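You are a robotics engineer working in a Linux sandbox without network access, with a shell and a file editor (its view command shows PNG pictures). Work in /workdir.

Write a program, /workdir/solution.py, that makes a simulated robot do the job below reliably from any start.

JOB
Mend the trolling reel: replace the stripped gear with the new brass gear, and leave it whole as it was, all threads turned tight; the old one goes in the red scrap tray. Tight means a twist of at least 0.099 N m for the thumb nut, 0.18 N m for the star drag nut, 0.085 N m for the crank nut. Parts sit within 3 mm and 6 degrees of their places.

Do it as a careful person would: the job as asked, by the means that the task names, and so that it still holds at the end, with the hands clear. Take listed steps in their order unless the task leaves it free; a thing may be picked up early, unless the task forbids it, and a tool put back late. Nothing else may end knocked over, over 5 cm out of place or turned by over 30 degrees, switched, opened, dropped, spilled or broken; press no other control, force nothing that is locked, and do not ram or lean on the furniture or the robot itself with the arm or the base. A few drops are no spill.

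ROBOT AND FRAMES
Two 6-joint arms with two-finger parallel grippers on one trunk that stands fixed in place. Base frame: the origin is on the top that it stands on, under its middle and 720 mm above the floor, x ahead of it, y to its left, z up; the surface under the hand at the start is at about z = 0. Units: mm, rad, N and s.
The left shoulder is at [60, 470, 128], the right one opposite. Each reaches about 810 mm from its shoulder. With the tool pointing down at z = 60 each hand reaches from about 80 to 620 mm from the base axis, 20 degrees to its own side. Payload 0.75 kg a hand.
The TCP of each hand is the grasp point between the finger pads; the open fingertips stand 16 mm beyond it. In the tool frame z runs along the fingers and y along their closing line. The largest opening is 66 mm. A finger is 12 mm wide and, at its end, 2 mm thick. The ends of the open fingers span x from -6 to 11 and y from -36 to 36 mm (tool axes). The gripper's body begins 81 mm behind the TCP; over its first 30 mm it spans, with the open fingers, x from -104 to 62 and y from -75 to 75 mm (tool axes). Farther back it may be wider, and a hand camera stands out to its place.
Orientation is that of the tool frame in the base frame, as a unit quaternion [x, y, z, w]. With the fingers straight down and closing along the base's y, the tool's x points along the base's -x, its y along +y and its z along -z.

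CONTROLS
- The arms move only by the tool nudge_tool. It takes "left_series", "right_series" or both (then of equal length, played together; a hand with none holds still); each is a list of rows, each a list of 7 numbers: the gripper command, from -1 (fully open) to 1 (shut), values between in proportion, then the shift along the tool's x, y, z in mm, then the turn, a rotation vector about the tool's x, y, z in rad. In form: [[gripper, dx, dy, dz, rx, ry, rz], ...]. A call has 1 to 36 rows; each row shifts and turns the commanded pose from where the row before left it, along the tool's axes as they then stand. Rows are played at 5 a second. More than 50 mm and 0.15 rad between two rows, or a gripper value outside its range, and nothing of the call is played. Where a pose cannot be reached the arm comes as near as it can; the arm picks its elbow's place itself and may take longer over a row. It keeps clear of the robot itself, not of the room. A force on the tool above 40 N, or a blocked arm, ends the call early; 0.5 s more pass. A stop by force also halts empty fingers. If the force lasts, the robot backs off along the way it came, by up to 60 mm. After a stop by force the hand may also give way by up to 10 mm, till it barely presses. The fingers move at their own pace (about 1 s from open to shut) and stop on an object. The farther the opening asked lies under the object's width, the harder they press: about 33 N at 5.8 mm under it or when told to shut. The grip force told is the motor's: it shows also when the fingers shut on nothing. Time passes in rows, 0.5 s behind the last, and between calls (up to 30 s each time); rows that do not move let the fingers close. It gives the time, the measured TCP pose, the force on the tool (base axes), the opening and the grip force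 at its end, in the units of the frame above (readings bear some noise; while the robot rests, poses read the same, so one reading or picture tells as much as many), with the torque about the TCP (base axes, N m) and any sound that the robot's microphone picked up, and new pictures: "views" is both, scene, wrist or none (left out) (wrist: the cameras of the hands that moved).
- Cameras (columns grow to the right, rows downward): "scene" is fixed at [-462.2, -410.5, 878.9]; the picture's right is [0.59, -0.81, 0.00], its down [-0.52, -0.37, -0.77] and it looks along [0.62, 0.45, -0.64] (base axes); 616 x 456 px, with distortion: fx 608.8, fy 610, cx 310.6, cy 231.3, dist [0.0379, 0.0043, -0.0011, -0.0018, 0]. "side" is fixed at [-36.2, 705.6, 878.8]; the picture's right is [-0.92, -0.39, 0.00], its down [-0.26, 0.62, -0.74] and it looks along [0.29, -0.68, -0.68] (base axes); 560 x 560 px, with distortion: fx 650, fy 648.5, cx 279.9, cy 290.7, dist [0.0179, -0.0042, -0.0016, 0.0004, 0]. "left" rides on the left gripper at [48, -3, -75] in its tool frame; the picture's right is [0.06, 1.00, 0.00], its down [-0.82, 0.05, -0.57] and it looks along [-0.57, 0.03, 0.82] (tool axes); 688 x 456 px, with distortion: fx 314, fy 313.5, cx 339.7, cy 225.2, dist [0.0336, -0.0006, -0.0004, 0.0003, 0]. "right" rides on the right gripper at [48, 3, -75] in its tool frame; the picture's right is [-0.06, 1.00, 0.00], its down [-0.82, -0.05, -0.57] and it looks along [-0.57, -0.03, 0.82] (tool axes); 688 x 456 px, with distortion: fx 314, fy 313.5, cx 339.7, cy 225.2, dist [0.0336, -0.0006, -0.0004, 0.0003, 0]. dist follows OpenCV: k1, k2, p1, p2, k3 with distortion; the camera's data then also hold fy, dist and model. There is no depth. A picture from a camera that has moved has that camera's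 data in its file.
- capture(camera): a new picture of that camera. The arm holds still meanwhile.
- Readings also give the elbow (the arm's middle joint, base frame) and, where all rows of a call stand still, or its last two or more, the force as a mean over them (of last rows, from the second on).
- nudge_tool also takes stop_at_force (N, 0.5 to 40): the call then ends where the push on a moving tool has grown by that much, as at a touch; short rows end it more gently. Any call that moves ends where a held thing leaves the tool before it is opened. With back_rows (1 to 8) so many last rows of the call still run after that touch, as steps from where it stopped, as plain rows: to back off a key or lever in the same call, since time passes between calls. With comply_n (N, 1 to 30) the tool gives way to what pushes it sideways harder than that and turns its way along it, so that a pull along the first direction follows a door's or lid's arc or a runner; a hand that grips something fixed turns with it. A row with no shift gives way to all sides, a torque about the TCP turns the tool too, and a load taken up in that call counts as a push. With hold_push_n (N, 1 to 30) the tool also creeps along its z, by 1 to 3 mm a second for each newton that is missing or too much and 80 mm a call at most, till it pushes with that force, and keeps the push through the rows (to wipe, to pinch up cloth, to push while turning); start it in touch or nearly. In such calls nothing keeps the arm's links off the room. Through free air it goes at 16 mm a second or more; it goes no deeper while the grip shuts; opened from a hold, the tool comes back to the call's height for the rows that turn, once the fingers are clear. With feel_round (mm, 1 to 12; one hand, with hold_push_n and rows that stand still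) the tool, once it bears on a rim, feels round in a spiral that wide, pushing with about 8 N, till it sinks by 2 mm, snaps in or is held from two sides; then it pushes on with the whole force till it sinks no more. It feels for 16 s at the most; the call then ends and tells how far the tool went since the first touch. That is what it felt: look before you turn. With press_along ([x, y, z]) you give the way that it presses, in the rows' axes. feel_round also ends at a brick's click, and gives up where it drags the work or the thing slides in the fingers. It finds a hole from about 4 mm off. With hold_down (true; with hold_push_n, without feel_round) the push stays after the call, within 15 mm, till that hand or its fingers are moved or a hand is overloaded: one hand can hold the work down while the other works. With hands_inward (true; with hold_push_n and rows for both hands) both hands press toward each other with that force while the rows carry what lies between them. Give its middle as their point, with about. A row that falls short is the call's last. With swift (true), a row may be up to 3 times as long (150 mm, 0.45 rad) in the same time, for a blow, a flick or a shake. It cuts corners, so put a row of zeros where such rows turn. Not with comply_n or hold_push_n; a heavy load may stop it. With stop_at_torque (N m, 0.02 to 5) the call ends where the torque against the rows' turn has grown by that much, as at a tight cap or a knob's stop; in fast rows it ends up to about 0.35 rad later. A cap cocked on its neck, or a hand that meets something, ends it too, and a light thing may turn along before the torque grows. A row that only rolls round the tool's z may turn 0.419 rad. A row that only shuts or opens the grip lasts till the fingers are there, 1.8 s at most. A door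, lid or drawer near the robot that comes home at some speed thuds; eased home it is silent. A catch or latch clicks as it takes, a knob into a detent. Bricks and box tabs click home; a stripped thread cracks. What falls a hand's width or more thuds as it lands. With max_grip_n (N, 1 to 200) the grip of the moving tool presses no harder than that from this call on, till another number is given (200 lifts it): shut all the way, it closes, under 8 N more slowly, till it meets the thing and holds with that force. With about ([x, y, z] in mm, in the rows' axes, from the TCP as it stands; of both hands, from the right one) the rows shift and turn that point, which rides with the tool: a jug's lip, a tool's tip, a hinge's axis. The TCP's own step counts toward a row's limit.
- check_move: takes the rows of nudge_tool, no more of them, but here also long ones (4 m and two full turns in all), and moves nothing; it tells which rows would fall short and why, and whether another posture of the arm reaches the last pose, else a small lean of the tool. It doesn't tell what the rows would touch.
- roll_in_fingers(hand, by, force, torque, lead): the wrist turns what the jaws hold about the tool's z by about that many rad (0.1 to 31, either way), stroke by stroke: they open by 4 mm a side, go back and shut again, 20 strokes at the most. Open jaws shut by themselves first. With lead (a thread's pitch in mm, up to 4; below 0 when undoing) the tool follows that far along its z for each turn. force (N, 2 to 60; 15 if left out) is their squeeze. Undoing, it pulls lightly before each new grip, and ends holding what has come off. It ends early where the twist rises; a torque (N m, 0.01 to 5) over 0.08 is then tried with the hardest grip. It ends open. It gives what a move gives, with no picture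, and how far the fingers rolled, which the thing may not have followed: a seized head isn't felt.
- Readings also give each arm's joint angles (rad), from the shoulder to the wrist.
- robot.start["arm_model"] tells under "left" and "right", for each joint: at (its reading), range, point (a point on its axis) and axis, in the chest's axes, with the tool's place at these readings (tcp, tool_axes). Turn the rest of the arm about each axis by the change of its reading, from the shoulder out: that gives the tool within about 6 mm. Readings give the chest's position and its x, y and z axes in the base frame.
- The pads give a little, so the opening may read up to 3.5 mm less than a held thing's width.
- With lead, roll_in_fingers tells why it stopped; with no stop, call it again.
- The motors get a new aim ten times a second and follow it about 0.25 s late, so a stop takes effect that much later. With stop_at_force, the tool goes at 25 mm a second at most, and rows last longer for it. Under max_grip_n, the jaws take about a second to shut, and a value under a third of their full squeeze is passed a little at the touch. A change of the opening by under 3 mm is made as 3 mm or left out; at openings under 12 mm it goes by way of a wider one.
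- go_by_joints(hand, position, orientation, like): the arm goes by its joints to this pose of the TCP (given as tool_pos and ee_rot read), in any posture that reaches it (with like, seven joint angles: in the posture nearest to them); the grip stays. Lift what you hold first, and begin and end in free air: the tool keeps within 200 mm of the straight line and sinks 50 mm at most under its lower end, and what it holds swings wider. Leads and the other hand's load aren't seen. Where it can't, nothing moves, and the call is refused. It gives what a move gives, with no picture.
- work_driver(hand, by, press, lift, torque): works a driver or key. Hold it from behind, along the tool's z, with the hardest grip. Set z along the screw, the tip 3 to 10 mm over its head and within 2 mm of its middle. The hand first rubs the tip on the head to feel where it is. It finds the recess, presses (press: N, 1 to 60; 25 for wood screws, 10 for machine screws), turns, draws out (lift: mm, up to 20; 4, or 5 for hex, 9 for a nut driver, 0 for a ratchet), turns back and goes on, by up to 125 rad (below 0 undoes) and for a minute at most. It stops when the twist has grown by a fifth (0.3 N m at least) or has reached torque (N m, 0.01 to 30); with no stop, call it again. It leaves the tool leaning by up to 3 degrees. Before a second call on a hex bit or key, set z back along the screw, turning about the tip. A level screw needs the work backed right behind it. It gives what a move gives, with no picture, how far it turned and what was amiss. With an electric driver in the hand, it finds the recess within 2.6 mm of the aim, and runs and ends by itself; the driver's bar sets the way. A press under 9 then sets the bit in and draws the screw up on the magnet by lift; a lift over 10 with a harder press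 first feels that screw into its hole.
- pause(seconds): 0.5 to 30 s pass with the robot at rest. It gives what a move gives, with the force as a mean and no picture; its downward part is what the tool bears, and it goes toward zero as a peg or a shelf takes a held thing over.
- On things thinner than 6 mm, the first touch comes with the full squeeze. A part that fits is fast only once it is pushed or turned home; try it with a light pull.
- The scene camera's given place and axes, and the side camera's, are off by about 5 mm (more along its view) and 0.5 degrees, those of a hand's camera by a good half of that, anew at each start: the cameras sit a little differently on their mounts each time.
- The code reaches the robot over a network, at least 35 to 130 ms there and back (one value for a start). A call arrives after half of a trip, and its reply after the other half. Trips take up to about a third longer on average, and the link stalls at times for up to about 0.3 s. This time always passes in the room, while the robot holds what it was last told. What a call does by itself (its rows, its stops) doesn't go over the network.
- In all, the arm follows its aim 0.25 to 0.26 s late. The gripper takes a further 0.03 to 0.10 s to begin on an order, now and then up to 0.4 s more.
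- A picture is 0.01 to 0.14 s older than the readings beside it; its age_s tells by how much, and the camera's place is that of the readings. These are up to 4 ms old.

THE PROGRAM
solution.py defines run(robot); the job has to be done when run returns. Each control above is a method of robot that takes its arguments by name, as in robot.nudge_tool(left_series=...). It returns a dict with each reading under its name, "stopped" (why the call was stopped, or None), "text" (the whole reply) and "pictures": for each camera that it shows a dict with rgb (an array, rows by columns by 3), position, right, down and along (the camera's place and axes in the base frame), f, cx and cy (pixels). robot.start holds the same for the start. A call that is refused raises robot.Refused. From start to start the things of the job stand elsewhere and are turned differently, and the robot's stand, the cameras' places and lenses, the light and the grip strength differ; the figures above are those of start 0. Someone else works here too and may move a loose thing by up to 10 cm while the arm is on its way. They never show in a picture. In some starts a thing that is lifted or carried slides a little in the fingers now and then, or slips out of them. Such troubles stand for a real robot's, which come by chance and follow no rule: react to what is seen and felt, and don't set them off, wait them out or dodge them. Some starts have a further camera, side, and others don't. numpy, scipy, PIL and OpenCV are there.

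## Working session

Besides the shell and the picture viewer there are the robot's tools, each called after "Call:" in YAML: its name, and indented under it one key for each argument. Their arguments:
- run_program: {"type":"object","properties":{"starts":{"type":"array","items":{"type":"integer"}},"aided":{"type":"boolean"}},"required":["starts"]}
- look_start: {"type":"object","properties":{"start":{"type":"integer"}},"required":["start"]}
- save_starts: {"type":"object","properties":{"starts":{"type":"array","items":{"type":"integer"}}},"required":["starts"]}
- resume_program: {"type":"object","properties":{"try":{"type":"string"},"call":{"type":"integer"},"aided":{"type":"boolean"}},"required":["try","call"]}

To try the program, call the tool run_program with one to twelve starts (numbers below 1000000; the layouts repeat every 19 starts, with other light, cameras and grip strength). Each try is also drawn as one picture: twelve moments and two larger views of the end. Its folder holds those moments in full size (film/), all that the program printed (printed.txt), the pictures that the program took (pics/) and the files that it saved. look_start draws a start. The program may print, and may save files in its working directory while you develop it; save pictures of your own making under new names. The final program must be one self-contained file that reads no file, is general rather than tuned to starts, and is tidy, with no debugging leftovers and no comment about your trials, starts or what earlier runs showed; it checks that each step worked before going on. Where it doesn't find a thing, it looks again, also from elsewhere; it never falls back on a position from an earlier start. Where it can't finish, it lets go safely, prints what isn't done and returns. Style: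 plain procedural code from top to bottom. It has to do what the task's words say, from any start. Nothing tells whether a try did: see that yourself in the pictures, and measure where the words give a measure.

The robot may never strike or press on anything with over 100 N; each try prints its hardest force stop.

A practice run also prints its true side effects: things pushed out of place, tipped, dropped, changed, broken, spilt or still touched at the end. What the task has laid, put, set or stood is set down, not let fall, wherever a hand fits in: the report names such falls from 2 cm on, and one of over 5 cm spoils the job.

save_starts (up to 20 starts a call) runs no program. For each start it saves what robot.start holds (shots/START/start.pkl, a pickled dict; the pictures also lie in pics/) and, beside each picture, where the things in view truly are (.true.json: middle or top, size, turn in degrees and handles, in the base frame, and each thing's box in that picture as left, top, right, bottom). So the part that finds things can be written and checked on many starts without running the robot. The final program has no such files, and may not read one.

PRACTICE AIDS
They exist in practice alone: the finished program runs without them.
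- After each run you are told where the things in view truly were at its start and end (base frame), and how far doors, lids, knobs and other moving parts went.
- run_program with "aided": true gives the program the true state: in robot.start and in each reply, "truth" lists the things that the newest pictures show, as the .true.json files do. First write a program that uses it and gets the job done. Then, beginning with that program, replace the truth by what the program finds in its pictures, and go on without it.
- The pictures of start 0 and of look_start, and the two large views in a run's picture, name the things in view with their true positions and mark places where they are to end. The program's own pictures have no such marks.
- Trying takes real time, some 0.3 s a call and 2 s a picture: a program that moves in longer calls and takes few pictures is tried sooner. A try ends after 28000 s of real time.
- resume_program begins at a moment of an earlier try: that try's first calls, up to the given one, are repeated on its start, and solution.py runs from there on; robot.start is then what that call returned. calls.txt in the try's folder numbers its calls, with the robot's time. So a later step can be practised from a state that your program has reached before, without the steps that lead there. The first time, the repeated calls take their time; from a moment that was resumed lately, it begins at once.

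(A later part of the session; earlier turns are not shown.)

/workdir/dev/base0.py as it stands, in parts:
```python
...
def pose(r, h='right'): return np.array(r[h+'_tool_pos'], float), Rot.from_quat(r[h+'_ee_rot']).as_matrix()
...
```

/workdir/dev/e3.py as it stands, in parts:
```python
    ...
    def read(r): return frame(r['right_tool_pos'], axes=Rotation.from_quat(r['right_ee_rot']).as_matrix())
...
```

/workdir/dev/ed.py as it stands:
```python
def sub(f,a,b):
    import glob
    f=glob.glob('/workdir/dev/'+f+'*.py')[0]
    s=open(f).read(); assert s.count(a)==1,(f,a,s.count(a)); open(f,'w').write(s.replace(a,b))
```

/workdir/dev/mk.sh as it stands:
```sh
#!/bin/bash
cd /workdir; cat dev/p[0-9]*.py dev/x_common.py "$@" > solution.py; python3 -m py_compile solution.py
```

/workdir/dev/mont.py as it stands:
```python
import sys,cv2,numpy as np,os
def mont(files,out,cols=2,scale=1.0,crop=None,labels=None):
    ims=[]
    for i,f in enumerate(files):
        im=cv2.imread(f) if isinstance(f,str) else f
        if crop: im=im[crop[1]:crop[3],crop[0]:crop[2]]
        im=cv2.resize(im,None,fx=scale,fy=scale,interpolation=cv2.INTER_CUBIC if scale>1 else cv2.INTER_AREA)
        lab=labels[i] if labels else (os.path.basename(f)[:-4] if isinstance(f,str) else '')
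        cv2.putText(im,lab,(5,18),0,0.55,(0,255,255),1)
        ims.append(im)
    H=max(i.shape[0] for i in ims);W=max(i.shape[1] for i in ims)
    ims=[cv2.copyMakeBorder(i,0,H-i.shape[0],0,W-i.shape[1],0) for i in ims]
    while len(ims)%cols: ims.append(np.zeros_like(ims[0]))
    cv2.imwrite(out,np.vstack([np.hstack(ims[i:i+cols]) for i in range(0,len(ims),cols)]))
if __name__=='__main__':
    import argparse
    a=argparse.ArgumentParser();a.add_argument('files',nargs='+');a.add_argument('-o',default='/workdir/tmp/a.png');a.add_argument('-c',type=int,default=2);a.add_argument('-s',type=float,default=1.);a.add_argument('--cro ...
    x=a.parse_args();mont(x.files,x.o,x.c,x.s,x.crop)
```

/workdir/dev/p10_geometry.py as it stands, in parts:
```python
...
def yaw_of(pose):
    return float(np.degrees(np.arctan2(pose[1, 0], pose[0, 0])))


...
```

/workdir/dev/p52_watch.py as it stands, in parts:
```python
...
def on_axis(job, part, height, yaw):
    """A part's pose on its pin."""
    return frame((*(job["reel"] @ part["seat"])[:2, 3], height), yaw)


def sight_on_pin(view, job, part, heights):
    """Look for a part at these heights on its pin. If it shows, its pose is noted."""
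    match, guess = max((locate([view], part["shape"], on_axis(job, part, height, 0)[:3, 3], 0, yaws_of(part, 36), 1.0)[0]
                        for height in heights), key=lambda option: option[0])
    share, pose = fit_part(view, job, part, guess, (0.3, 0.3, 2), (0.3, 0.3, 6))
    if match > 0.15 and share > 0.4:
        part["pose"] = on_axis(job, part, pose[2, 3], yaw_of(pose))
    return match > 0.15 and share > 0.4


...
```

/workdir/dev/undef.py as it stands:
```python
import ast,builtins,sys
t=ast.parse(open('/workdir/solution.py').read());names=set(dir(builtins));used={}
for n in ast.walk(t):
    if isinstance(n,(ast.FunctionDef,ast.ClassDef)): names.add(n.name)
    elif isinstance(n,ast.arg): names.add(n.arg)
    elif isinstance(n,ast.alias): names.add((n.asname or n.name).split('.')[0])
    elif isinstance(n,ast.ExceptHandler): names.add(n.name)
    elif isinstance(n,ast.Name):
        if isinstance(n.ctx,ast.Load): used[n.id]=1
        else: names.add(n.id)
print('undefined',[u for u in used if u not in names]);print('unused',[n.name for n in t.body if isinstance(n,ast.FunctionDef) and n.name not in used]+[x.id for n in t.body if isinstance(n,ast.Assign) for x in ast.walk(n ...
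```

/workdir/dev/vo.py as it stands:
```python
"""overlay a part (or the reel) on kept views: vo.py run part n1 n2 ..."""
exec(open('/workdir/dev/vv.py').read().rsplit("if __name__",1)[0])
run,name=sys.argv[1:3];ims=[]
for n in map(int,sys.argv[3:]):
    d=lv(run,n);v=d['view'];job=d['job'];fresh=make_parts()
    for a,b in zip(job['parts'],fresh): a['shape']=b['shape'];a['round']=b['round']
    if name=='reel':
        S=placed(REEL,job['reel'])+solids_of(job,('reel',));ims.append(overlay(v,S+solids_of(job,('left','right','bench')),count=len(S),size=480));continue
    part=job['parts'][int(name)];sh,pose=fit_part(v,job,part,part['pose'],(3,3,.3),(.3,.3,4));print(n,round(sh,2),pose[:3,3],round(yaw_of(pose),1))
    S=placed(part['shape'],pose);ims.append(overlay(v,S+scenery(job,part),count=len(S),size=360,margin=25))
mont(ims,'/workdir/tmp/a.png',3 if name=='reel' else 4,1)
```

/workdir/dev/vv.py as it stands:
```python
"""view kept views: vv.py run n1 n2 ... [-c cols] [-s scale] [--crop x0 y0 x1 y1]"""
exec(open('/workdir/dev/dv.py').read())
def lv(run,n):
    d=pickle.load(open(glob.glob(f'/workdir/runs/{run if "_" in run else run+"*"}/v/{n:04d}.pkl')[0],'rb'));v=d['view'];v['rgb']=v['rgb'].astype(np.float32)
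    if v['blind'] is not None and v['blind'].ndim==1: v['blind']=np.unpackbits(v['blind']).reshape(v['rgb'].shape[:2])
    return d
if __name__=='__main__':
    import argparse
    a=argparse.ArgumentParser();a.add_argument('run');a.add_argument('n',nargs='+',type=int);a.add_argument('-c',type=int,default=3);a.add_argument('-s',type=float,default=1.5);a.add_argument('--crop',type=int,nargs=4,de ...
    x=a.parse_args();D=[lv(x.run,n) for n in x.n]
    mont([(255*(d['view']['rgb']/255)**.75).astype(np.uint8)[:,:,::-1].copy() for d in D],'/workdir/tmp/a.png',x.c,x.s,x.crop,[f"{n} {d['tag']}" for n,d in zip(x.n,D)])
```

```bash
cd /workdir && grep -B1 "on pin" runs/027_start0/log.txt | grep -A1 "crank nut" | cut -c1-170; grep -B1 "on pin" runs/027_start9/log.txt | grep -A1 "crank nut" | cut -c1-170;  grep -B1 "on pin" runs/027_start4/log.txt | grep -A1 "crank nut" | cut -c1-170; cat dev/dv.py
```

```text
949    fit crank nut 0.39 22 [ 106.  -110.1  144.7] yaw 67.3 lean 0.0 by [ 0.  -0.1 -0.3] T [105.0, -110.0] z145.0 yaw 96.0 tilt 0
949    on pin False match 0.72
--
955    fit crank nut 0.36 14 [ 105.9 -110.1  144.2] yaw 67.3 lean 0.0 by [-0.1 -0.1 -0.8] T [105.0, -110.0] z145.0 yaw 96.0 tilt 0
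955    on pin False match 0.79
--
1009    fit crank nut 0.34 14 [ 105.9 -110.1  144.2] yaw 67.3 lean 0.0 by [-0.1 -0.1 -0.8] T [105.0, -110.0] z145.0 yaw 96.0 tilt 0
1009    on pin False match 0.79
--
1063    fit crank nut 0.31 13 [ 105.9 -110.1  144.3] yaw 67.3 lean 0.0 by [-0.1 -0.1 -0.7] T [105.0, -110.0] z145.0 yaw 96.0 tilt 0
1063    on pin False match 0.81
--
1117    fit crank nut 0.30 13 [ 105.9 -110.1  144.3] yaw 67.3 lean 0.0 by [-0.1 -0.1 -0.7] T [105.0, -110.0] z145.0 yaw 96.0 tilt 0
1117    on pin False match 0.78
--
1171    fit crank nut 0.35 14 [ 105.9 -110.1  144.2] yaw 67.3 lean 0.0 by [-0.1 -0.1 -0.8] T [105.0, -110.0] z145.0 yaw 96.0 tilt 0
1171    on pin False match 0.80
--
1225    fit crank nut 0.23 13 [ 105.9 -110.1  144.5] yaw 67.3 lean 0.0 by [-0.1 -0.1 -0.5] T [105.0, -110.0] z145.0 yaw 96.0 tilt 0
1225    on pin False match 0.80
--
1279    fit crank nut 0.34 14 [ 106.  -110.1  144.2] yaw 67.3 lean 0.0 by [-0.  -0.1 -0.8] T [105.0, -110.0] z145.0 yaw 96.0 tilt 0
1279    on pin False match 0.82
911    fit crank nut 0.32 20 [102.2 -10.  145.2] yaw 80.3 lean 0.0 by [ 0.2 -0.   0.2] T [105.0, -10.0] z145.0 yaw 59.0 tilt 0
911    on pin False match 0.79
--
917    fit crank nut 0.21 14 [102.2 -10.  144.9] yaw 80.3 lean 0.0 by [ 0.2 -0.  -0.1] T [105.0, -10.0] z145.0 yaw 59.0 tilt 0
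917    on pin False match 0.83
--
971    fit crank nut 0.48 20 [102.2 -10.  145.2] yaw 80.3 lean 0.0 by [0.2 0.  0.2] T [105.0, -10.0] z145.0 yaw 59.0 tilt 0
971    on pin True match 0.80
--
998    fit crank nut 0.19 12 [102.1 -10.  143.7] yaw -153.8 lean 0.0 by [ 0.1 -0.  -1.3] T [105.0, -10.0] z145.0 yaw 56.0 tilt 0
998    on pin False match 0.82
--
1004    fit crank nut 0.34 17 [102.3 -10.  144.8] yaw -153.8 lean 0.0 by [ 0.3  0.  -0.2] T [105.0, -10.0] z145.0 yaw 56.0 tilt 0
1004    on pin False match 0.83
--
1058    fit crank nut 0.31 16 [102.2 -10.  145.4] yaw -153.8 lean 0.0 by [ 0.2 -0.   0.4] T [105.0, -10.0] z145.0 yaw 56.0 tilt 0
1058    on pin False match 0.80
--
1112    fit crank nut 0.24 14 [102.1 -10.  145.3] yaw -153.8 lean 0.0 by [ 0.1 -0.   0.3] T [105.0, -10.0] z145.0 yaw 56.0 tilt 0
1112    on pin False match 0.81
--
1166    fit crank nut 0.43 19 [102.2 -10.  145.5] yaw -153.8 lean 0.0 by [0.2 0.  0.5] T [105.0, -10.0] z145.0 yaw 56.0 tilt 0
1166    on pin True match 0.77
--
1195    fit crank nut 0.45 19 [102.1 -10.  144.4] yaw -115.0 lean 0.0 by [ 0.1  0.  -0.6] T [105.0, -10.0] z145.0 yaw 56.0 tilt 0
1195    on pin True match 0.77
958    fit crank nut 0.47 21 [105.9  -6.1 144.3] yaw 86.3 lean 0.0 by [-0.1 -0.1 -0.7] T [105.0, -10.0] z145.0 yaw 64.0 tilt 0
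958    on pin True match 0.75
"""dev helpers: loads the program's parts into this namespace"""
import glob,pickle,sys,os,json,time
sys.path.insert(0,'/workdir/dev')
from mont import mont
for _f in sorted(glob.glob('/workdir/dev/p[0-9]*.py')): exec(compile(open(_f).read(),_f,'exec'))
np.set_printoptions(precision=2,suppress=True,linewidth=200)
def undist(view):
    H,W=view['rgb'].shape[:2]
    g=np.stack(np.meshgrid(np.arange(W),np.arange(H)),-1).astype(float)
    return look_up(view,g)[0]
def overlay(view,solids,s=3,crop=None,count=None,gamma=.7,margin=15,size=None):
    im=(255*(undist(view)/255.)**gamma).astype(np.uint8)[:,:,::-1]
    e=visible_edges(view,placed(solids,inverse(view['pose'])),count or len(solids))
    px=pixels_of(view,e['points'])
    if crop is None:
        if len(px): crop=[int(max(0,px[:,0].min()-margin)),int(max(0,px[:,1].min()-margin)),int(px[:,0].max()+margin),int(px[:,1].max()+margin)]
        else: crop=[0,0,688,456]
    im=im[crop[1]:crop[3],crop[0]:crop[2]]
    if size: s=min(size/im.shape[0],size/im.shape[1])
    im=cv2.resize(im,None,fx=s,fy=s,interpolation=cv2.INTER_CUBIC)
    if len(px):
        off,fit=edge_peaks(view,e,2)
        ok=(fit*(abs(off)<1)).max(1)>0.1
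        for p,o in zip(px,ok):
            q=((p-crop[:2]+.5)*s-.5)*8
            cv2.circle(im,(int(q[0]),int(q[1])),9,(0,255,0) if o else (255,0,255),-1,cv2.LINE_AA,3)
    return im
def toolpose(r,h='right'): return frame(r[h+'_tool_pos'],axes=Rotation.from_quat(r[h+'_ee_rot']).as_matrix())
def deg6(x): return np.r_[x[:3],np.degrees(x[3:])]
```

```bash
cd /workdir && ls runs/027_start0/v | tail -30 | tr '\n' ' '; python3 dev/vo.py 027_start0 0 949 955 1009 1063
```

```text
1237.pkl 1240.pkl 1243.pkl 1246.pkl 1249.pkl 1252.pkl 1255.pkl 1258.pkl 1261.pkl 1264.pkl 1267.pkl 1270.pkl 1273.pkl 1279.pkl 1282.pkl 1285.pkl 1288.pkl 1291.pkl 1294.pkl 1297.pkl 1300.pkl 1303.pkl 1306.pkl 1309.pkl 1312.pkl 1315.pkl 1318.pkl 1321.pkl 1324.pkl 1327.pkl 949 0.43 [ 105.93 -110.36  145.24] 67.3
955 0.34 [ 105.87 -110.43  145.21] 67.3
1009 0.31 [ 105.85 -110.42  145.21] 67.3
1063 0.28 [ 105.83 -110.36  145.21] 67.3
```

View /workdir/tmp/a.png

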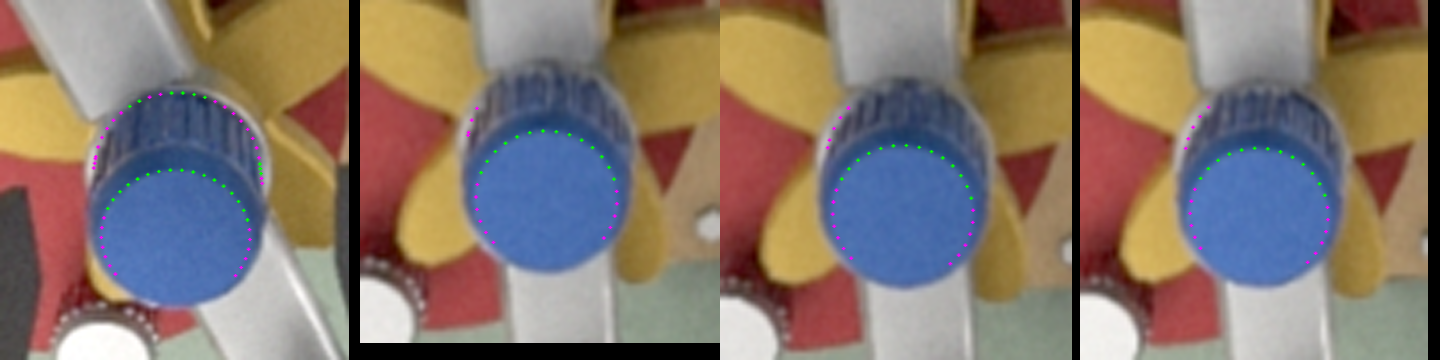

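```bash
cd /workdir && cat > tmp/e.py <<'EOF'
exec(open('/workdir/dev/ed.py').read())
sub('p52','''    if match > 0.15 and share > 0.4:
        part["pose"] = on_axis(job, part, pose[2, 3], yaw_of(pose))
    return match > 0.15 and share > 0.4
''','''    if match + share > 0.85:
        part["pose"] = on_axis(job, part, pose[2, 3], yaw_of(pose))
    return match + share > 0.85
''')
EOF
python3 tmp/e.py && dev/mk.sh && python3 dev/undef.py
```

```text
undefined []
unused ['snap']
```

Call:
run_program:
  starts: [1,2,3,5,6,7,8,11,12,15,16,18]
  aided: true

```text
start 1: the program ran to its end; ended at 2191 s after 1123 calls; force stops 1, the hardest at 40 N; side effects: none; picture: runs/028_start1/film.png
truly, at the start (base frame, mm): new brass gear middle [263.0, -31.0, 8.0], turned 18.0 degrees; reel side cover middle [125.0, -110.0, 100.0], turned -90.0 degrees; reel crank middle [105.0, -110.0, 154.0], turned -90.0 degrees; thumb nut middle [133.0, -79.0, 113.0], turned -90.0 degrees; thumb nut middle [133.0, -141.0, 113.0], turned -90.0 degrees; star drag nut middle [105.0, -112.0, 123.0], turned -90.0 degrees; crank nut middle [105.0, -110.0, 153.0], turned -90.0 degrees; red scrap tray top [123.0, 163.0, 4.0], turned -56.0 degrees; reel leaflet middle [424.0, -130.0, 133.0], turned -91.0 degrees; rod handle leaflet middle [444.0, 630.0, 133.0], turned -90.0 degrees; reel seat middle [176.0, 765.0, 36.0], turned -74.0 degrees; blue trim ring middle [40.0, 633.0, 4.0], turned -121.0 degrees
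truly, at the end (base frame, mm): new brass gear middle [105.0, -110.0, 92.0], turned -67.0 degrees; reel side cover middle [125.0, -110.0, 100.0], turned -90.0 degrees; reel crank middle [58.0, -281.0, 17.0], turned -91.0 degrees; thumb nut middle [133.0, -79.0, 113.0], turned 47.0 degrees; thumb nut middle [268.0, -105.0, 9.0], turned -65.0 degrees; star drag nut middle [224.0, -254.0, 7.0], turned -120.0 degrees; crank nut middle [-2.0, -192.0, 8.0], turned -56.0 degrees; stripped gear middle [123.0, 164.0, 12.0], turned 122.0 degrees; red scrap tray top [123.0, 163.0, 4.0], turned -56.0 degrees; rod handle leaflet middle [444.0, 630.0, 133.0], turned -90.0 degrees; reel leaflet middle [424.0, -130.0, 133.0], turned -91.0 degrees; blue trim ring middle [40.0, 633.0, 4.0], turned -121.0 degrees
515 Trouble: the new gear does not stand where it should.
531 Trouble: the new gear does not stand where it should.
751 Trouble: the right arm was stopped: stopped in row 3 (right hand): the force on the tool passed its limit at 40 N (the readings are from after the stop); the commanded pose is now the measured one.
804 Trouble: the thumb nut is nowhere to be seen.
856 Trouble: the thumb nut is nowhere to be seen.
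908 Trouble: the thumb nut is nowhere to be seen.
960 Trouble: the thumb nut is nowhere to be seen.
1013 Trouble: the thumb nut is nowhere to be seen.
1066 Trouble: the thumb nut is nowhere to be seen.
1118 Trouble: the thumb nut is nowhere to be seen.
1118 Stopped: giving up on the thumb nut. Not done: refit thumb nut, refit star drag nut, refit crank, refit crank nut

start 2: the program ran to its end; ended at 1137 s after 560 calls; force stops 0; side effects: none; picture: runs/028_start2/film.png
truly, at the start (base frame, mm): new brass gear middle [141.0, -268.0, 8.0], turned -56.0 degrees; reel side cover middle [125.0, -110.0, 100.0], turned -90.0 degrees; reel crank middle [105.0, -110.0, 154.0], turned -90.0 degrees; thumb nut middle [133.0, -79.0, 113.0], turned -90.0 degrees; star drag nut middle [105.0, -112.0, 123.0], turned -90.0 degrees; crank nut middle [105.0, -110.0, 153.0], turned -90.0 degrees; red scrap tray top [142.0, 140.0, 4.0], turned -127.0 degrees; rod handle leaflet middle [444.0, 630.0, 133.0], turned -90.0 degrees; reel leaflet middle [435.0, -99.0, 133.0], turned -102.0 degrees; reel seat middle [176.0, 765.0, 36.0], turned -74.0 degrees; blue trim ring middle [40.0, 633.0, 4.0], turned -121.0 degrees
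truly, at the end (base frame, mm): new brass gear middle [141.0, -268.0, 8.0], turned -56.0 degrees; reel side cover middle [-10.0, -117.0, 16.0], turned 0.0 degrees; reel crank middle [66.0, -285.0, 17.0], turned -90.0 degrees; thumb nut middle [-10.0, -257.0, 9.0], turned -66.0 degrees; thumb nut middle [217.0, -228.0, 9.0], turned -96.0 degrees; star drag nut middle [181.0, -332.0, 7.0], turned -144.0 degrees; crank nut middle [7.0, -198.0, 8.0], turned -61.0 degrees; stripped gear middle [262.0, -63.0, 8.0], turned -30.0 degrees; red scrap tray top [142.0, 140.0, 4.0], turned -127.0 degrees; rod handle leaflet middle [444.0, 630.0, 133.0], turned -90.0 degrees
438 Trouble: the old gear does not stand where it should.
455 Trouble: the old gear does not stand where it should.
474 Trouble: the old gear does not stand where it should.
491 Trouble: the old gear does not stand where it should.
508 Trouble: the old gear does not stand where it should.
523 Trouble: the old gear does not stand where it should.
538 Trouble: the old gear does not stand where it should.
555 Trouble: the old gear does not stand where it should.
555 Stopped: giving up on the old gear. Not done: scrap old gear, refit new gear, refit side cover, refit thumb nut, refit thumb nut, refit star drag nut, refit crank, refit crank nut

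start 3: the program ran to its end; ended at 1969 s after 1028 calls; force stops 1, the hardest at 40 N; side effects: none; picture: runs/028_start3/film.png
truly, at the start (base frame, mm): new brass gear middle [1.0, -167.0, 8.0], turned -129.0 degrees; reel side cover middle [125.0, -110.0, 100.0], turned -90.0 degrees; reel crank middle [105.0, -110.0, 154.0], turned -90.0 degrees; thumb nut middle [133.0, -79.0, 113.0], turned -90.0 degrees; thumb nut middle [133.0, -141.0, 113.0], turned -90.0 degrees; star drag nut middle [105.0, -112.0, 123.0], turned -90.0 degrees; crank nut middle [105.0, -110.0, 153.0], turned -90.0 degrees; red scrap tray top [160.0, 119.0, 4.0], turned -56.0 degrees; rod handle leaflet middle [444.0, 630.0, 133.0], turned -90.0 degrees; reel leaflet middle [455.0, -93.0, 133.0], turned -87.0 degrees; reel seat middle [176.0, 765.0, 36.0], turned -74.0 degrees
truly, at the end (base frame, mm): new brass gear middle [105.0, -110.0, 92.0], turned 141.0 degrees; reel side cover middle [125.0, -109.0, 100.0], turned -90.0 degrees; reel crank middle [227.0, -207.0, 17.0], turned -120.0 degrees; thumb nut middle [133.0, -79.0, 113.0], turned 91.0 degrees; thumb nut middle [271.0, -105.0, 9.0], turned -69.0 degrees; star drag nut middle [94.0, -285.0, 7.0], turned -90.0 degrees; crank nut middle [17.0, -221.0, 8.0], turned -45.0 degrees; stripped gear middle [167.0, 122.0, 12.0], turned 133.0 degrees; red scrap tray top [160.0, 119.0, 4.0], turned -56.0 degrees; rod handle leaflet middle [444.0, 630.0, 133.0], turned -90.0 degrees
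649 Trouble: the right arm was stopped: stopped in row 3 (right hand): the force on the tool passed its limit at 40 N (the readings are from after the stop); the commanded pose is now the measured one.
704 Trouble: the thumb nut is nowhere to be seen.
758 Trouble: the thumb nut is nowhere to be seen.
811 Trouble: the thumb nut is nowhere to be seen.
864 Trouble: the thumb nut is nowhere to be seen.
916 Trouble: the thumb nut is nowhere to be seen.
969 Trouble: the thumb nut is nowhere to be seen.
1023 Trouble: the thumb nut is nowhere to be seen.
1023 Stopped: giving up on the thumb nut. Not done: refit thumb nut, refit star drag nut, refit crank, refit crank nut

start 5: the program ran to its end; ended at 1293 s after 639 calls; force stops 4, the hardest at 50 N; side effects: none; picture: runs/028_start5/film.png
truly, at the start (base frame, mm): new brass gear middle [98.0, -280.0, 8.0], turned 127.0 degrees; reel side cover middle [125.0, -60.0, 100.0], turned -90.0 degrees; reel crank middle [105.0, -60.0, 154.0], turned -90.0 degrees; thumb nut middle [133.0, -29.0, 113.0], turned -90.0 degrees; thumb nut middle [133.0, -91.0, 113.0], turned -90.0 degrees; star drag nut middle [105.0, -62.0, 123.0], turned -90.0 degrees; crank nut middle [105.0, -60.0, 153.0], turned -90.0 degrees; red scrap tray top [187.0, 145.0, 4.0], turned -99.0 degrees; rod handle leaflet middle [444.0, 680.0, 133.0], turned -90.0 degrees; reel leaflet middle [429.0, -178.0, 133.0], turned -81.0 degrees
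truly, at the end (base frame, mm): new brass gear middle [98.0, -280.0, 8.0], turned 127.0 degrees; reel side cover middle [247.0, -330.0, 16.0], turned -179.0 degrees; reel crank middle [214.0, -203.0, 17.0], turned -120.0 degrees; thumb nut middle [156.0, -312.0, 9.0], turned -95.0 degrees; thumb nut middle [92.0, -202.0, 9.0], turned -6.0 degrees; star drag nut middle [15.0, -251.0, 7.0], turned -92.0 degrees; crank nut middle [19.0, -173.0, 8.0], turned -53.0 degrees; stripped gear middle [245.0, 24.0, 8.0], turned 7.0 degrees; red scrap tray top [187.0, 145.0, 4.0], turned -99.0 degrees; rod handle leaflet middle [444.0, 680.0, 133.0], turned -90.0 degrees; reel leaflet middle [429.0, -178.0, 133.0], turned -81.0 degrees
492 Trouble: the left arm was stopped: stopped in row 3 (left hand): the force on the tool passed its limit at 48 N (the readings are from after the stop); the commanded pose is now the measured one.
512 Trouble: the old gear does not stand where it should.
537 Trouble: the left arm was stopped: stopped in row 3 (left hand): the force on the tool passed its limit at 50 N (the readings are from after the stop); the commanded pose is now the measured one.
553 Trouble: the old gear does not stand where it should.
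571 Trouble: the old gear does not stand where it should.
589 Trouble: the old gear does not stand where it should.
611 Trouble: the left arm was stopped: stopped in row 4 (left hand): the force on the tool passed its limit at 40 N (the readings are from after the stop); the commanded pose is now the measured one.
633 Trouble: the left arm was stopped: stopped in row 3 (left hand): the force on the tool passed its limit at 40 N (the readings are from after the stop); the commanded pose is now the measured one.
633 Stopped: giving up on the old gear. Not done: scrap old gear, refit new gear, refit side cover, refit thumb nut, refit thumb nut, refit star drag nut, refit crank, refit crank nut

start 6: the program ran to its end; ended at 2257 s after 1096 calls; force stops 0; side effects: none; picture: runs/028_start6/film.png
truly, at the start (base frame, mm): new brass gear middle [10.0, -143.0, 8.0], turned 8.0 degrees; reel side cover middle [125.0, -110.0, 100.0], turned -90.0 degrees; reel crank middle [105.0, -110.0, 154.0], turned -90.0 degrees; thumb nut middle [133.0, -79.0, 113.0], turned -90.0 degrees; thumb nut middle [133.0, -141.0, 113.0], turned -90.0 degrees; star drag nut middle [105.0, -112.0, 123.0], turned -90.0 degrees; crank nut middle [105.0, -110.0, 153.0], turned -90.0 degrees; red scrap tray top [166.0, 118.0, 4.0], turned -114.0 degrees; rod handle leaflet middle [444.0, 630.0, 133.0], turned -90.0 degrees; reel leaflet middle [481.0, -161.0, 133.0], turned -99.0 degrees; blue trim ring middle [40.0, 633.0, 4.0], turned -121.0 degrees
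truly, at the end (base frame, mm): new brass gear middle [105.0, -110.0, 92.0], turned 67.0 degrees; reel side cover middle [125.0, -110.0, 100.0], turned -91.0 degrees; reel crank middle [105.0, -110.0, 154.0], turned -90.0 degrees; thumb nut middle [133.0, -79.0, 113.0], turned 91.0 degrees; thumb nut middle [133.0, -141.0, 113.0], turned 77.0 degrees; star drag nut middle [107.0, -108.0, 123.0], turned 44.0 degrees; crank nut middle [105.0, -110.0, 153.0], turned 55.0 degrees; stripped gear middle [165.0, 119.0, 12.0], turned -114.0 degrees; red scrap tray top [166.0, 118.0, 4.0], turned -114.0 degrees; rod handle leaflet middle [444.0, 630.0, 133.0], turned -90.0 degrees; reel leaflet middle [481.0, -161.0, 133.0], turned -99.0 degrees
987 Trouble: the crank nut does not stand where it should.
1091 The reel is mended, and the old gear is in the scrap tray.

start 7: the program ran to its end; ended at 2095 s after 990 calls; force stops 0; side effects: none; picture: runs/028_start7/film.png
truly, at the start (base frame, mm): new brass gear middle [101.0, -258.0, 8.0], turned -164.0 degrees; reel side cover middle [125.0, -110.0, 100.0], turned -90.0 degrees; reel crank middle [105.0, -110.0, 154.0], turned -90.0 degrees; thumb nut middle [133.0, -79.0, 113.0], turned -90.0 degrees; thumb nut middle [133.0, -141.0, 113.0], turned -90.0 degrees; star drag nut middle [105.0, -112.0, 123.0], turned -90.0 degrees; crank nut middle [105.0, -110.0, 153.0], turned -90.0 degrees; red scrap tray top [195.0, 133.0, 4.0], turned -54.0 degrees; rod handle leaflet middle [444.0, 630.0, 133.0], turned -90.0 degrees; reel leaflet middle [436.0, -101.0, 133.0], turned -85.0 degrees; blue trim ring middle [40.0, 633.0, 4.0], turned -121.0 degrees
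truly, at the end (base frame, mm): new brass gear middle [105.0, -110.0, 92.0], turned -158.0 degrees; reel side cover middle [125.0, -110.0, 100.0], turned -91.0 degrees; reel crank middle [105.0, -110.0, 154.0], turned -90.0 degrees; thumb nut middle [133.0, -79.0, 113.0], turned 94.0 degrees; thumb nut middle [133.0, -141.0, 113.0], turned 68.0 degrees; star drag nut middle [107.0, -108.0, 123.0], turned 46.0 degrees; crank nut middle [105.0, -110.0, 153.0], turned 90.0 degrees; stripped gear middle [195.0, 134.0, 12.0], turned 126.0 degrees; red scrap tray top [195.0, 133.0, 4.0], turned -54.0 degrees; rod handle leaflet middle [444.0, 630.0, 133.0], turned -90.0 degrees
735 Trouble: the star drag nut has shifted in the fingers.
860 Trouble: the crank has slipped out of the fingers.
985 The reel is mended, and the old gear is in the scrap tray.

start 8: the program ran to its end; ended at 2020 s after 1008 calls; force stops 0; side effects: none; picture: runs/028_start8/film.png
truly, at the start (base frame, mm): new brass gear middle [114.0, -142.0, 8.0], turned 86.0 degrees; reel side cover middle [125.0, -10.0, 100.0], turned -90.0 degrees; reel crank middle [105.0, -10.0, 154.0], turned -90.0 degrees; thumb nut middle [133.0, 21.0, 113.0], turned -90.0 degrees; thumb nut middle [133.0, -41.0, 113.0], turned -90.0 degrees; star drag nut middle [105.0, -12.0, 123.0], turned -90.0 degrees; crank nut middle [105.0, -10.0, 153.0], turned -90.0 degrees; red scrap tray top [152.0, 165.0, 4.0], turned -116.0 degrees; reel leaflet middle [416.0, 6.0, 133.0], turned -72.0 degrees; red scrap tray middle [152.0, 165.0, 13.0], turned -116.0 degrees
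truly, at the end (base frame, mm): new brass gear middle [105.0, -10.0, 92.0], turned 85.0 degrees; reel side cover middle [125.0, -10.0, 100.0], turned -90.0 degrees; reel crank middle [39.0, -155.0, 17.0], turned -60.0 degrees; thumb nut middle [133.0, 21.0, 113.0], turned 100.0 degrees; thumb nut middle [164.0, -140.0, 9.0], turned -98.0 degrees; star drag nut middle [205.0, -173.0, 7.0], turned -120.0 degrees; crank nut middle [236.0, -97.0, 8.0], turned -116.0 degrees; stripped gear middle [151.0, 164.0, 12.0], turned -116.0 degrees; red scrap tray top [152.0, 165.0, 4.0], turned -116.0 degrees; rod handle leaflet middle [444.0, 730.0, 133.0], turned -90.0 degrees
639 Trouble: the thumb nut does not stand where it should.
691 Trouble: the thumb nut is nowhere to be seen.
743 Trouble: the thumb nut is nowhere to be seen.
795 Trouble: the thumb nut is nowhere to be seen.
847 Trouble: the thumb nut is nowhere to be seen.
899 Trouble: the thumb nut is nowhere to be seen.
951 Trouble: the thumb nut is nowhere to be seen.
1003 Trouble: the thumb nut is nowhere to be seen.
1003 Stopped: giving up on the thumb nut. Not done: refit thumb nut, refit star drag nut, refit crank, refit crank nut

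start 11: the program ran to its end; ended at 2061 s after 1034 calls; force stops 1, the hardest at 49 N; side effects: none; picture: runs/028_start11/film.png
truly, at the start (base frame, mm): new brass gear middle [228.0, -207.0, 8.0], turned -160.0 degrees; reel side cover middle [125.0, -110.0, 100.0], turned -90.0 degrees; reel crank middle [105.0, -110.0, 154.0], turned -90.0 degrees; thumb nut middle [133.0, -79.0, 113.0], turned -90.0 degrees; thumb nut middle [133.0, -141.0, 113.0], turned -90.0 degrees; star drag nut middle [105.0, -112.0, 123.0], turned -90.0 degrees; crank nut middle [105.0, -110.0, 153.0], turned -90.0 degrees; red scrap tray top [136.0, 54.0, 4.0], turned -93.0 degrees; rod handle leaflet middle [444.0, 630.0, 133.0], turned -90.0 degrees; reel leaflet middle [420.0, -155.0, 133.0], turned -100.0 degrees; reel seat middle [176.0, 765.0, 36.0], turned -74.0 degrees; blue trim ring middle [40.0, 633.0, 4.0], turned -121.0 degrees
truly, at the end (base frame, mm): new brass gear middle [105.0, -110.0, 92.0], turned 158.0 degrees; reel side cover middle [125.0, -110.0, 100.0], turned -90.0 degrees; reel crank middle [63.0, -288.0, 17.0], turned -90.0 degrees; thumb nut middle [133.0, -79.0, 113.0], turned 68.0 degrees; thumb nut middle [273.0, -78.0, 9.0], turned -67.0 degrees; star drag nut middle [199.0, -274.0, 7.0], turned -121.0 degrees; crank nut middle [1.0, -196.0, 8.0], turned -60.0 degrees; stripped gear middle [134.0, 59.0, 12.0], turned -93.0 degrees; red scrap tray top [136.0, 54.0, 4.0], turned -93.0 degrees; rod handle leaflet middle [444.0, 630.0, 133.0], turned -90.0 degrees; reel leaflet middle [420.0, -155.0, 133.0], turned -100.0 degrees
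436 Trouble: the new gear does not stand where it should.
689 Trouble: the thumb nut does not go on.
716 Trouble: the right arm was stopped: stopped in row 3 (right hand): the force on the tool passed its limit at 49 N (the readings are from after the stop); the commanded pose is now the measured one.
769 Trouble: the thumb nut is nowhere to be seen.
821 Trouble: the thumb nut is nowhere to be seen.
873 Trouble: the thumb nut is nowhere to be seen.
925 Trouble: the thumb nut is nowhere to be seen.
977 Trouble: the thumb nut is nowhere to be seen.
1029 Trouble: the thumb nut is nowhere to be seen.
1029 Stopped: giving up on the thumb nut. Not done: refit thumb nut, refit star drag nut, refit crank, refit crank nut

start 12: the program ran to its end; ended at 2432 s after 1198 calls; force stops 1, the hardest at 43 N; side effects: none; picture: runs/028_start12/film.png
truly, at the start (base frame, mm): new brass gear middle [19.0, -171.0, 8.0], turned -33.0 degrees; reel side cover middle [125.0, -110.0, 100.0], turned -90.0 degrees; reel crank middle [105.0, -110.0, 154.0], turned -90.0 degrees; thumb nut middle [133.0, -79.0, 113.0], turned -90.0 degrees; thumb nut middle [133.0, -141.0, 113.0], turned -90.0 degrees; star drag nut middle [105.0, -112.0, 123.0], turned -90.0 degrees; crank nut middle [105.0, -110.0, 153.0], turned -90.0 degrees; red scrap tray top [112.0, 102.0, 4.0], turned -89.0 degrees; rod handle leaflet middle [444.0, 630.0, 133.0], turned -90.0 degrees; reel leaflet middle [433.0, -137.0, 133.0], turned -88.0 degrees; reel seat middle [176.0, 765.0, 36.0], turned -74.0 degrees; blue trim ring middle [40.0, 633.0, 4.0], turned -121.0 degrees
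truly, at the end (base frame, mm): new brass gear middle [105.0, -110.0, 92.0], turned 177.0 degrees; reel side cover middle [125.0, -110.0, 100.0], turned -91.0 degrees; reel crank middle [145.0, -259.0, 17.0], turned -150.0 degrees; thumb nut middle [133.0, -79.0, 113.0], turned -176.0 degrees; thumb nut middle [264.0, -98.0, 9.0], turned -67.0 degrees; star drag nut middle [13.0, -263.0, 7.0], turned -60.0 degrees; crank nut middle [237.0, -200.0, 8.0], turned -126.0 degrees; stripped gear middle [111.0, 99.0, 12.0], turned -89.0 degrees; red scrap tray top [112.0, 102.0, 4.0], turned -89.0 degrees; rod handle leaflet middle [444.0, 630.0, 133.0], turned -90.0 degrees; reel leaflet middle [433.0, -137.0, 133.0], turned -88.0 degrees
438 Trouble: the scrap tray does not stand where it should.
713 Trouble: the thumb nut does not go on.
828 Trouble: the right arm was stopped: stopped in row 4 (right hand): the force on the tool passed its limit at 43 N (the readings are from after the stop); the commanded pose is now the measured one.
881 Trouble: the thumb nut is nowhere to be seen.
933 Trouble: the thumb nut is nowhere to be seen.
985 Trouble: the thumb nut is nowhere to be seen.
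1037 Trouble: the thumb nut is nowhere to be seen.
1089 Trouble: the thumb nut is nowhere to be seen.
1141 Trouble: the thumb nut is nowhere to be seen.
1193 Trouble: the thumb nut is nowhere to be seen.
1193 Stopped: giving up on the thumb nut. Not done: refit thumb nut, refit star drag nut, refit crank, refit crank nut

start 15: the program ran to its end; ended at 1123 s after 631 calls; force stops 1, the hardest at 40 N; side effects: none; picture: runs/028_start15/film.png
truly, at the start (base frame, mm): new brass gear middle [0.0, -332.0, 8.0], turned 74.0 degrees; reel side cover middle [125.0, -110.0, 100.0], turned -90.0 degrees; reel crank middle [105.0, -110.0, 154.0], turned -90.0 degrees; thumb nut middle [133.0, -79.0, 113.0], turned -90.0 degrees; thumb nut middle [133.0, -141.0, 113.0], turned -90.0 degrees; star drag nut middle [105.0, -112.0, 123.0], turned -90.0 degrees; crank nut middle [105.0, -110.0, 153.0], turned -90.0 degrees; red scrap tray top [123.0, 137.0, 4.0], turned -95.0 degrees; rod handle leaflet middle [444.0, 630.0, 133.0], turned -90.0 degrees; reel leaflet middle [345.0, -86.0, 133.0], turned -99.0 degrees
truly, at the end (base frame, mm): new brass gear middle [105.0, -110.0, 92.0], turned -22.0 degrees; reel side cover middle [2.0, -106.0, 16.0], turned 21.0 degrees; reel crank middle [63.0, -281.0, 17.0], turned -90.0 degrees; thumb nut middle [168.0, -330.0, 9.0], turned -42.0 degrees; thumb nut middle [2.0, -254.0, 9.0], turned 19.0 degrees; star drag nut middle [137.0, -254.0, 7.0], turned -180.0 degrees; crank nut middle [4.0, -194.0, 8.0], turned -57.0 degrees; stripped gear middle [121.0, 138.0, 12.0], turned -100.0 degrees; red scrap tray top [123.0, 137.0, 4.0], turned -95.0 degrees; red scrap tray middle [123.0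, 137.0, 13.0], turned -95.0 degrees; reel leaflet middle [345.0, -86.0, 133.0], turned -99.0 degrees; rod handle leaflet middle [444.0, 630.0, 133.0], turned -90.0 degrees
548 Trouble: the side cover has slipped out of the fingers.
556 Trouble: the right hand has no room for the side cover.
581 Trouble: the right arm was stopped: stopped in row 3 (right hand): the force on the tool passed its limit at 40 N (the readings are from after the stop); the commanded pose is now the measured one.
590 Trouble: the right hand has no room for the side cover.
599 Trouble: the right hand has no room for the side cover.
608 Trouble: the right hand has no room for the side cover.
617 Trouble: the right hand has no room for the side cover.
626 Trouble: the right hand has no room for the side cover.
626 Stopped: giving up on the side cover. Not done: refit side cover, refit thumb nut, refit thumb nut, refit star drag nut, refit crank, refit crank nut

start 16: the program ran to its end; ended at 1367 s after 701 calls; force stops 4, the hardest at 50 N; side effects: none; picture: runs/028_start16/film.png
truly, at the start (base frame, mm): new brass gear middle [238.0, -98.0, 8.0], turned -79.0 degrees; reel side cover middle [125.0, -110.0, 100.0], turned -90.0 degrees; reel crank middle [105.0, -110.0, 154.0], turned -90.0 degrees; thumb nut middle [133.0, -79.0, 113.0], turned -90.0 degrees; thumb nut middle [133.0, -141.0, 113.0], turned -90.0 degrees; star drag nut middle [105.0, -112.0, 123.0], turned -90.0 degrees; crank nut middle [105.0, -110.0, 153.0], turned -90.0 degrees; red scrap tray top [157.0, 59.0, 4.0], turned -120.0 degrees; rod handle leaflet middle [444.0, 630.0, 133.0], turned -90.0 degrees; reel leaflet middle [400.0, -77.0, 133.0], turned -84.0 degrees;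 reel seat middle [176.0, 765.0, 36.0], turned -74.0 degrees; blue trim ring middle [40.0, 633.0, 4.0], turned -121.0 degrees
truly, at the end (base frame, mm): new brass gear middle [105.0, -110.0, 92.0], turned -169.0 degrees; reel side cover middle [260.0, -414.0, 16.0], turned 150.0 degrees; reel crank middle [197.0, -241.0, 17.0], turned -150.0 degrees; thumb nut middle [211.0, -322.0, 9.0], turned -127.0 degrees; star drag nut middle [60.0, -298.0, 7.0], turned -86.0 degrees; crank nut middle [-1.0, -182.0, 8.0], turned -59.0 degrees; stripped gear middle [155.0, 57.0, 12.0], turned 61.0 degrees; red scrap tray top [157.0, 58.0, 4.0], turned -120.0 degrees; rod handle leaflet middle [444.0, 630.0, 133.0], turned -90.0 degrees
233 Trouble: the right arm was stopped: stopped in row 7 (right hand): the held thing left the tool; the commanded pose is now the measured one.
448 Trouble: the old gear has slipped out of the fingers.
504 Trouble: the old gear does not stand where it should.
565 Trouble: the side cover does not stand where it should.
583 Trouble: the fingers did not close on the side cover.
601 Trouble: the right arm was stopped: stopped in row 4 (right hand): the force on the tool passed its limit at 48 N (the readings are from after the stop); the commanded pose is now the measured one.
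621 Trouble: the fingers did not close on the side cover.
638 Trouble: the right arm was stopped: stopped in row 4 (right hand): the force on the tool passed its limit at 42 N (the readings are from after the stop); the commanded pose is now the measured one.
658 Trouble: the fingers did not close on the side cover.
680 Trouble: the right arm was stopped: stopped in row 4 (right hand): the force on the tool passed its limit at 40 N (the readings are from after the stop); the commanded pose is now the measured one.
696 Trouble: the right arm was stopped: stopped in row 6 (right hand): the force on the tool passed its limit at 50 N (the readings are from after the stop); the commanded pose is now the measured one.
696 Stopped: giving up on the side cover. Not done: refit side cover, refit thumb nut, refit thumb nut, refit star drag nut, refit crank, refit crank nut

start 18: the program ran to its end; ended at 2223 s after 1087 calls; force stops 1, the hardest at 55 N; side effects: none; picture: runs/028_start18/film.png
truly, at the start (base frame, mm): new brass gear middle [138.0, -332.0, 8.0], turned 14.0 degrees; reel side cover middle [125.0, -110.0, 100.0], turned -90.0 degrees; reel crank middle [105.0, -110.0, 154.0], turned -90.0 degrees; thumb nut middle [133.0, -79.0, 113.0], turned -90.0 degrees; thumb nut middle [133.0, -141.0, 113.0], turned -90.0 degrees; star drag nut middle [105.0, -112.0, 123.0], turned -90.0 degrees; crank nut middle [105.0, -110.0, 153.0], turned -90.0 degrees; red scrap tray top [134.0, 96.0, 4.0], turned -77.0 degrees; rod handle leaflet middle [444.0, 630.0, 133.0], turned -90.0 degrees; reel leaflet middle [380.0, -139.0, 133.0], turned -102.0 degrees; reel seat middle [176.0, 765.0, 36.0], turned -74.0 degrees; blue trim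 ring middle [40.0, 633.0, 4.0], turned -121.0 degrees
truly, at the end (base frame, mm): new brass gear middle [105.0, -110.0, 92.0], turned -82.0 degrees; reel side cover middle [125.0, -110.0, 100.0], turned -89.0 degrees; reel crank middle [105.0, -110.0, 154.0], turned -90.0 degrees; thumb nut middle [133.0, -79.0, 113.0], turned 67.0 degrees; thumb nut middle [133.0, -141.0, 113.0], turned 73.0 degrees; star drag nut middle [107.0, -108.0, 123.0], turned 45.0 degrees; crank nut middle [105.0, -110.0, 153.0], turned -48.0 degrees; stripped gear middle [136.0, 100.0, 12.0], turned -67.0 degrees; red scrap tray top [134.0, 97.0, 4.0], turned -77.0 degrees; rod handle leaflet middle [444.0, 630.0, 133.0], turned -90.0 degrees; reel leaflet middle [380.0, -139.0, 133.0], turned -102.0 degrees
423 Trouble: the scrap tray does not stand where it should.
465 Trouble: the scrap tray does not stand where it should.
489 Trouble: the old gear has slipped out of the fingers.
524 Trouble: the scrap tray does not stand where it should.
583 Trouble: the right arm was stopped: stopped in row 12 (right hand): the force on the tool passed its limit at 55 N (the readings are from after the stop); the commanded pose is now the measured one.
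1082 The reel is mended, and the old gear is in the scrap tray.
```

```bash
cd /workdir; mkdir -p dev/old/v4 && cp dev/p[0-9]*.py dev/x_common.py dev/old/v4/; awk '$1>=728 && $1<=765' runs/028_start1/log.txt | cut -c1-230
```

```text
732    twists 21/13.7 24/14.0 26/14.0 28/14.0
732 < tighten 14 True
733 < screw_down 53 None
733 > check_seated thumb nut right
735    cal True 0.75 316 [-0.  -0.4 -1.3 -0.   0.3  0.2] err [ 0.2 -0.3  1.  -2.3  0.5  0.2] [2.5 1.6 0.8] [ 0.5 -0.1 -0.3  0.  -0.2  0. ]
735    fit thumb nut 1.00 24 [134.1 -83.2 105.1] yaw -27.6 lean 0.0 by [ 0.1 -0.2  1.1] T [133.0, -79.0] z104.0 yaw 47.0 tilt 0
735    on pin True match 0.90
735 < check_seated 2 None
735 CHECKPOINT refit thumb nut t 1478.6 16:33
735 > pick_up thumb nut right
741    cal True 0.89 103 [ 1.2 -0.   7.7  0.1 -3.1 -0. ] err [ 0.2 -0.9  0.6 -2.6  0.5  0.7] [2.5 1.8 0.8] [ 0.5 -0.1 -0.3  0.  -0.2  0. ]
741    locate [(0.87, [272.0, -106.0], 90), (0.03, [290.0, -91.0], 90)]
741    fit thumb nut 0.85 17 [ 271.8 -106.2    1. ] yaw 90.3 lean 0.0 by [-0.6  0.2  0. ] T [268.0, -105.0] z0.0 yaw -65.0 tilt 0
744    settle 3 [0.7 1.6 0.9] z 28.9
745    cal True 1.00 106 [ 3.7  0.   6.7 -0.3 -2.8 -0.1] err [-0.1 -1.4  0.2 -2.9  0.5  1.1] [2.4 2.  0.8] [ 0.5 -0.2 -0.3  0.  -0.1  0. ]
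745    locate [(0.8, [276.0, -101.0], 90), (0.0, [264.0, -114.0], 90)]
745    fit thumb nut 0.61 16 [ 276.  -101.8    1. ] yaw 90.3 lean 0.0 by [ 0.2 -0.6  0. ] T [268.0, -105.0] z0.0 yaw -65.0 tilt 0
751    # nudge_tool stopped in row 3 (right hand): the force on the tool passed its limit at 40 N (the readings are from after the stop); the commanded pose is now the measured one
751 !!! Trouble: the right arm was stopped: stopped in row 3 (right hand): the force on the tool passed its limit at 40 N (the readings are from after the stop); the commanded pose is now the measured one.
751 > free_hand
754 < free_hand 3
754 > search thumb nut
758    cal True 0.87 141 [-0.8  0.6 -0.6 -0.3  0.3  0.6] err [ 0.3 -0.4  0.8 -2.4  0.6  0.5] [2.6 2.  0.8] [ 0.5 -0.2 -0.3  0.  -0.1  0. ]
758    locate [(0.86, [271.0, -109.0], 90), (0.67, [158.0, -97.0], 90)]
758    fit thumb nut 0.00 0 [ 270.7 -109.2    0. ] yaw 90.3 lean 0.0 by [0. 0. 0.] T [268.0, -105.0] z0.0 yaw -65.0 tilt 0
758    fit thumb nut 0.00 0 [157.7 -96.6   0. ] yaw 90.3 lean 0.0 by [0. 0. 0.] T [133.0, -79.0] z104.0 yaw 47.0 tilt 0
758    fit thumb nut 0.00 0 [ 88.6 -12.9   0. ] yaw 90.3 lean 0.0 by [0. 0. 0.] T [133.0, -79.0] z104.0 yaw 47.0 tilt 0
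758    fit thumb nut 0.00 0 [475.9  85.5   0. ] yaw 90.3 lean 0.0 by [0. 0. 0.] T [268.0, -105.0] z0.0 yaw -65.0 tilt 0
761    cal True 0.79 121 [ 0.5  1.3 -0.3  0.2  0.4  0.2] err [ 0.3 -0.3  0.8 -2.3  0.4  0.6] [2.7 2.  0.8] [ 0.5 -0.2 -0.3  0.  -0.2  0. ]
761    locate [(0.82, [270.0, -110.0], 90), (0.65, [156.0, -83.0], 90)]
761    fit thumb nut 0.00 0 [ 270.3 -109.6    0. ] yaw 90.3 lean 0.0 by [0. 0. 0.] T [268.0, -105.0] z0.0 yaw -65.0 tilt 0
761    fit thumb nut 0.00 0 [156.3 -82.7   0. ] yaw 90.3 lean 0.0 by [0. 0. 0.] T [133.0, -79.0] z104.0 yaw 47.0 tilt 0
761    fit thumb nut 0.00 0 [90.  16.8  0. ] yaw 90.3 lean 0.0 by [0. 0. 0.] T [133.0, -79.0] z104.0 yaw 47.0 tilt 0
761    fit thumb nut 0.00 0 [  98.3 -136.6    0. ] yaw 90.3 lean 0.0 by [0. 0. 0.] T [133.0, -79.0] z104.0 yaw 47.0 tilt 0
764    cal True 0.93 156 [-2.1  0.9 -1.6 -0.4 -0.7  0. ] err [ 0.4 -0.4  0.9 -2.4  0.5  0.6] [2.8 2.1 0.8] [ 0.5 -0.2 -0.3  0.  -0.1  0. ]
764    locate [(0.87, [270.0, -110.0], 90), (0.7, [130.0, -102.0], 90)]
764    fit thumb nut 0.00 0 [ 269.8 -110.     0. ] yaw 90.3 lean 0.0 by [0. 0. 0.] T [268.0, -105.0] z0.0 yaw -65.0 tilt 0
764    fit thumb nut 0.00 0 [ 129.9 -102.     0. ] yaw 90.3 lean 0.0 by [0. 0. 0.] T [133.0, -79.0] z104.0 yaw 47.0 tilt 0
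764    fit thumb nut 0.00 0 [425.6  23.8   0. ] yaw 90.3 lean 0.0 by [0. 0. 0.] T [268.0, -105.0] z0.0 yaw -65.0 tilt 0
764    fit thumb nut 0.00 0 [  76.  -249.8    0. ] yaw 90.3 lean 0.0 by [0. 0. 0.] T [133.0, -79.0] z104.0 yaw 47.0 tilt 0
```

```bash
cd /workdir && python3 dev/vo.py 028_start1 reel 741 745 758 && cp tmp/a.png tmp/b.png && python3 dev/vv.py 028_start1 741 745 758 -s 0.72 --crop 0 0 688 456 && python3 -c "
import cv2,numpy as np
a=cv2.imread('/workdir/tmp/a.png');b=cv2.imread('/workdir/tmp/b.png');W=max(a.shape[1],b.shape[1])
p=lambda x:np.pad(x,((0,0),(0,W-x.shape[1]),(0,0)))
cv2.imwrite('/workdir/tmp/a.png',np.vstack([p(a),p(b)]))"
```

```text
(no output)
```

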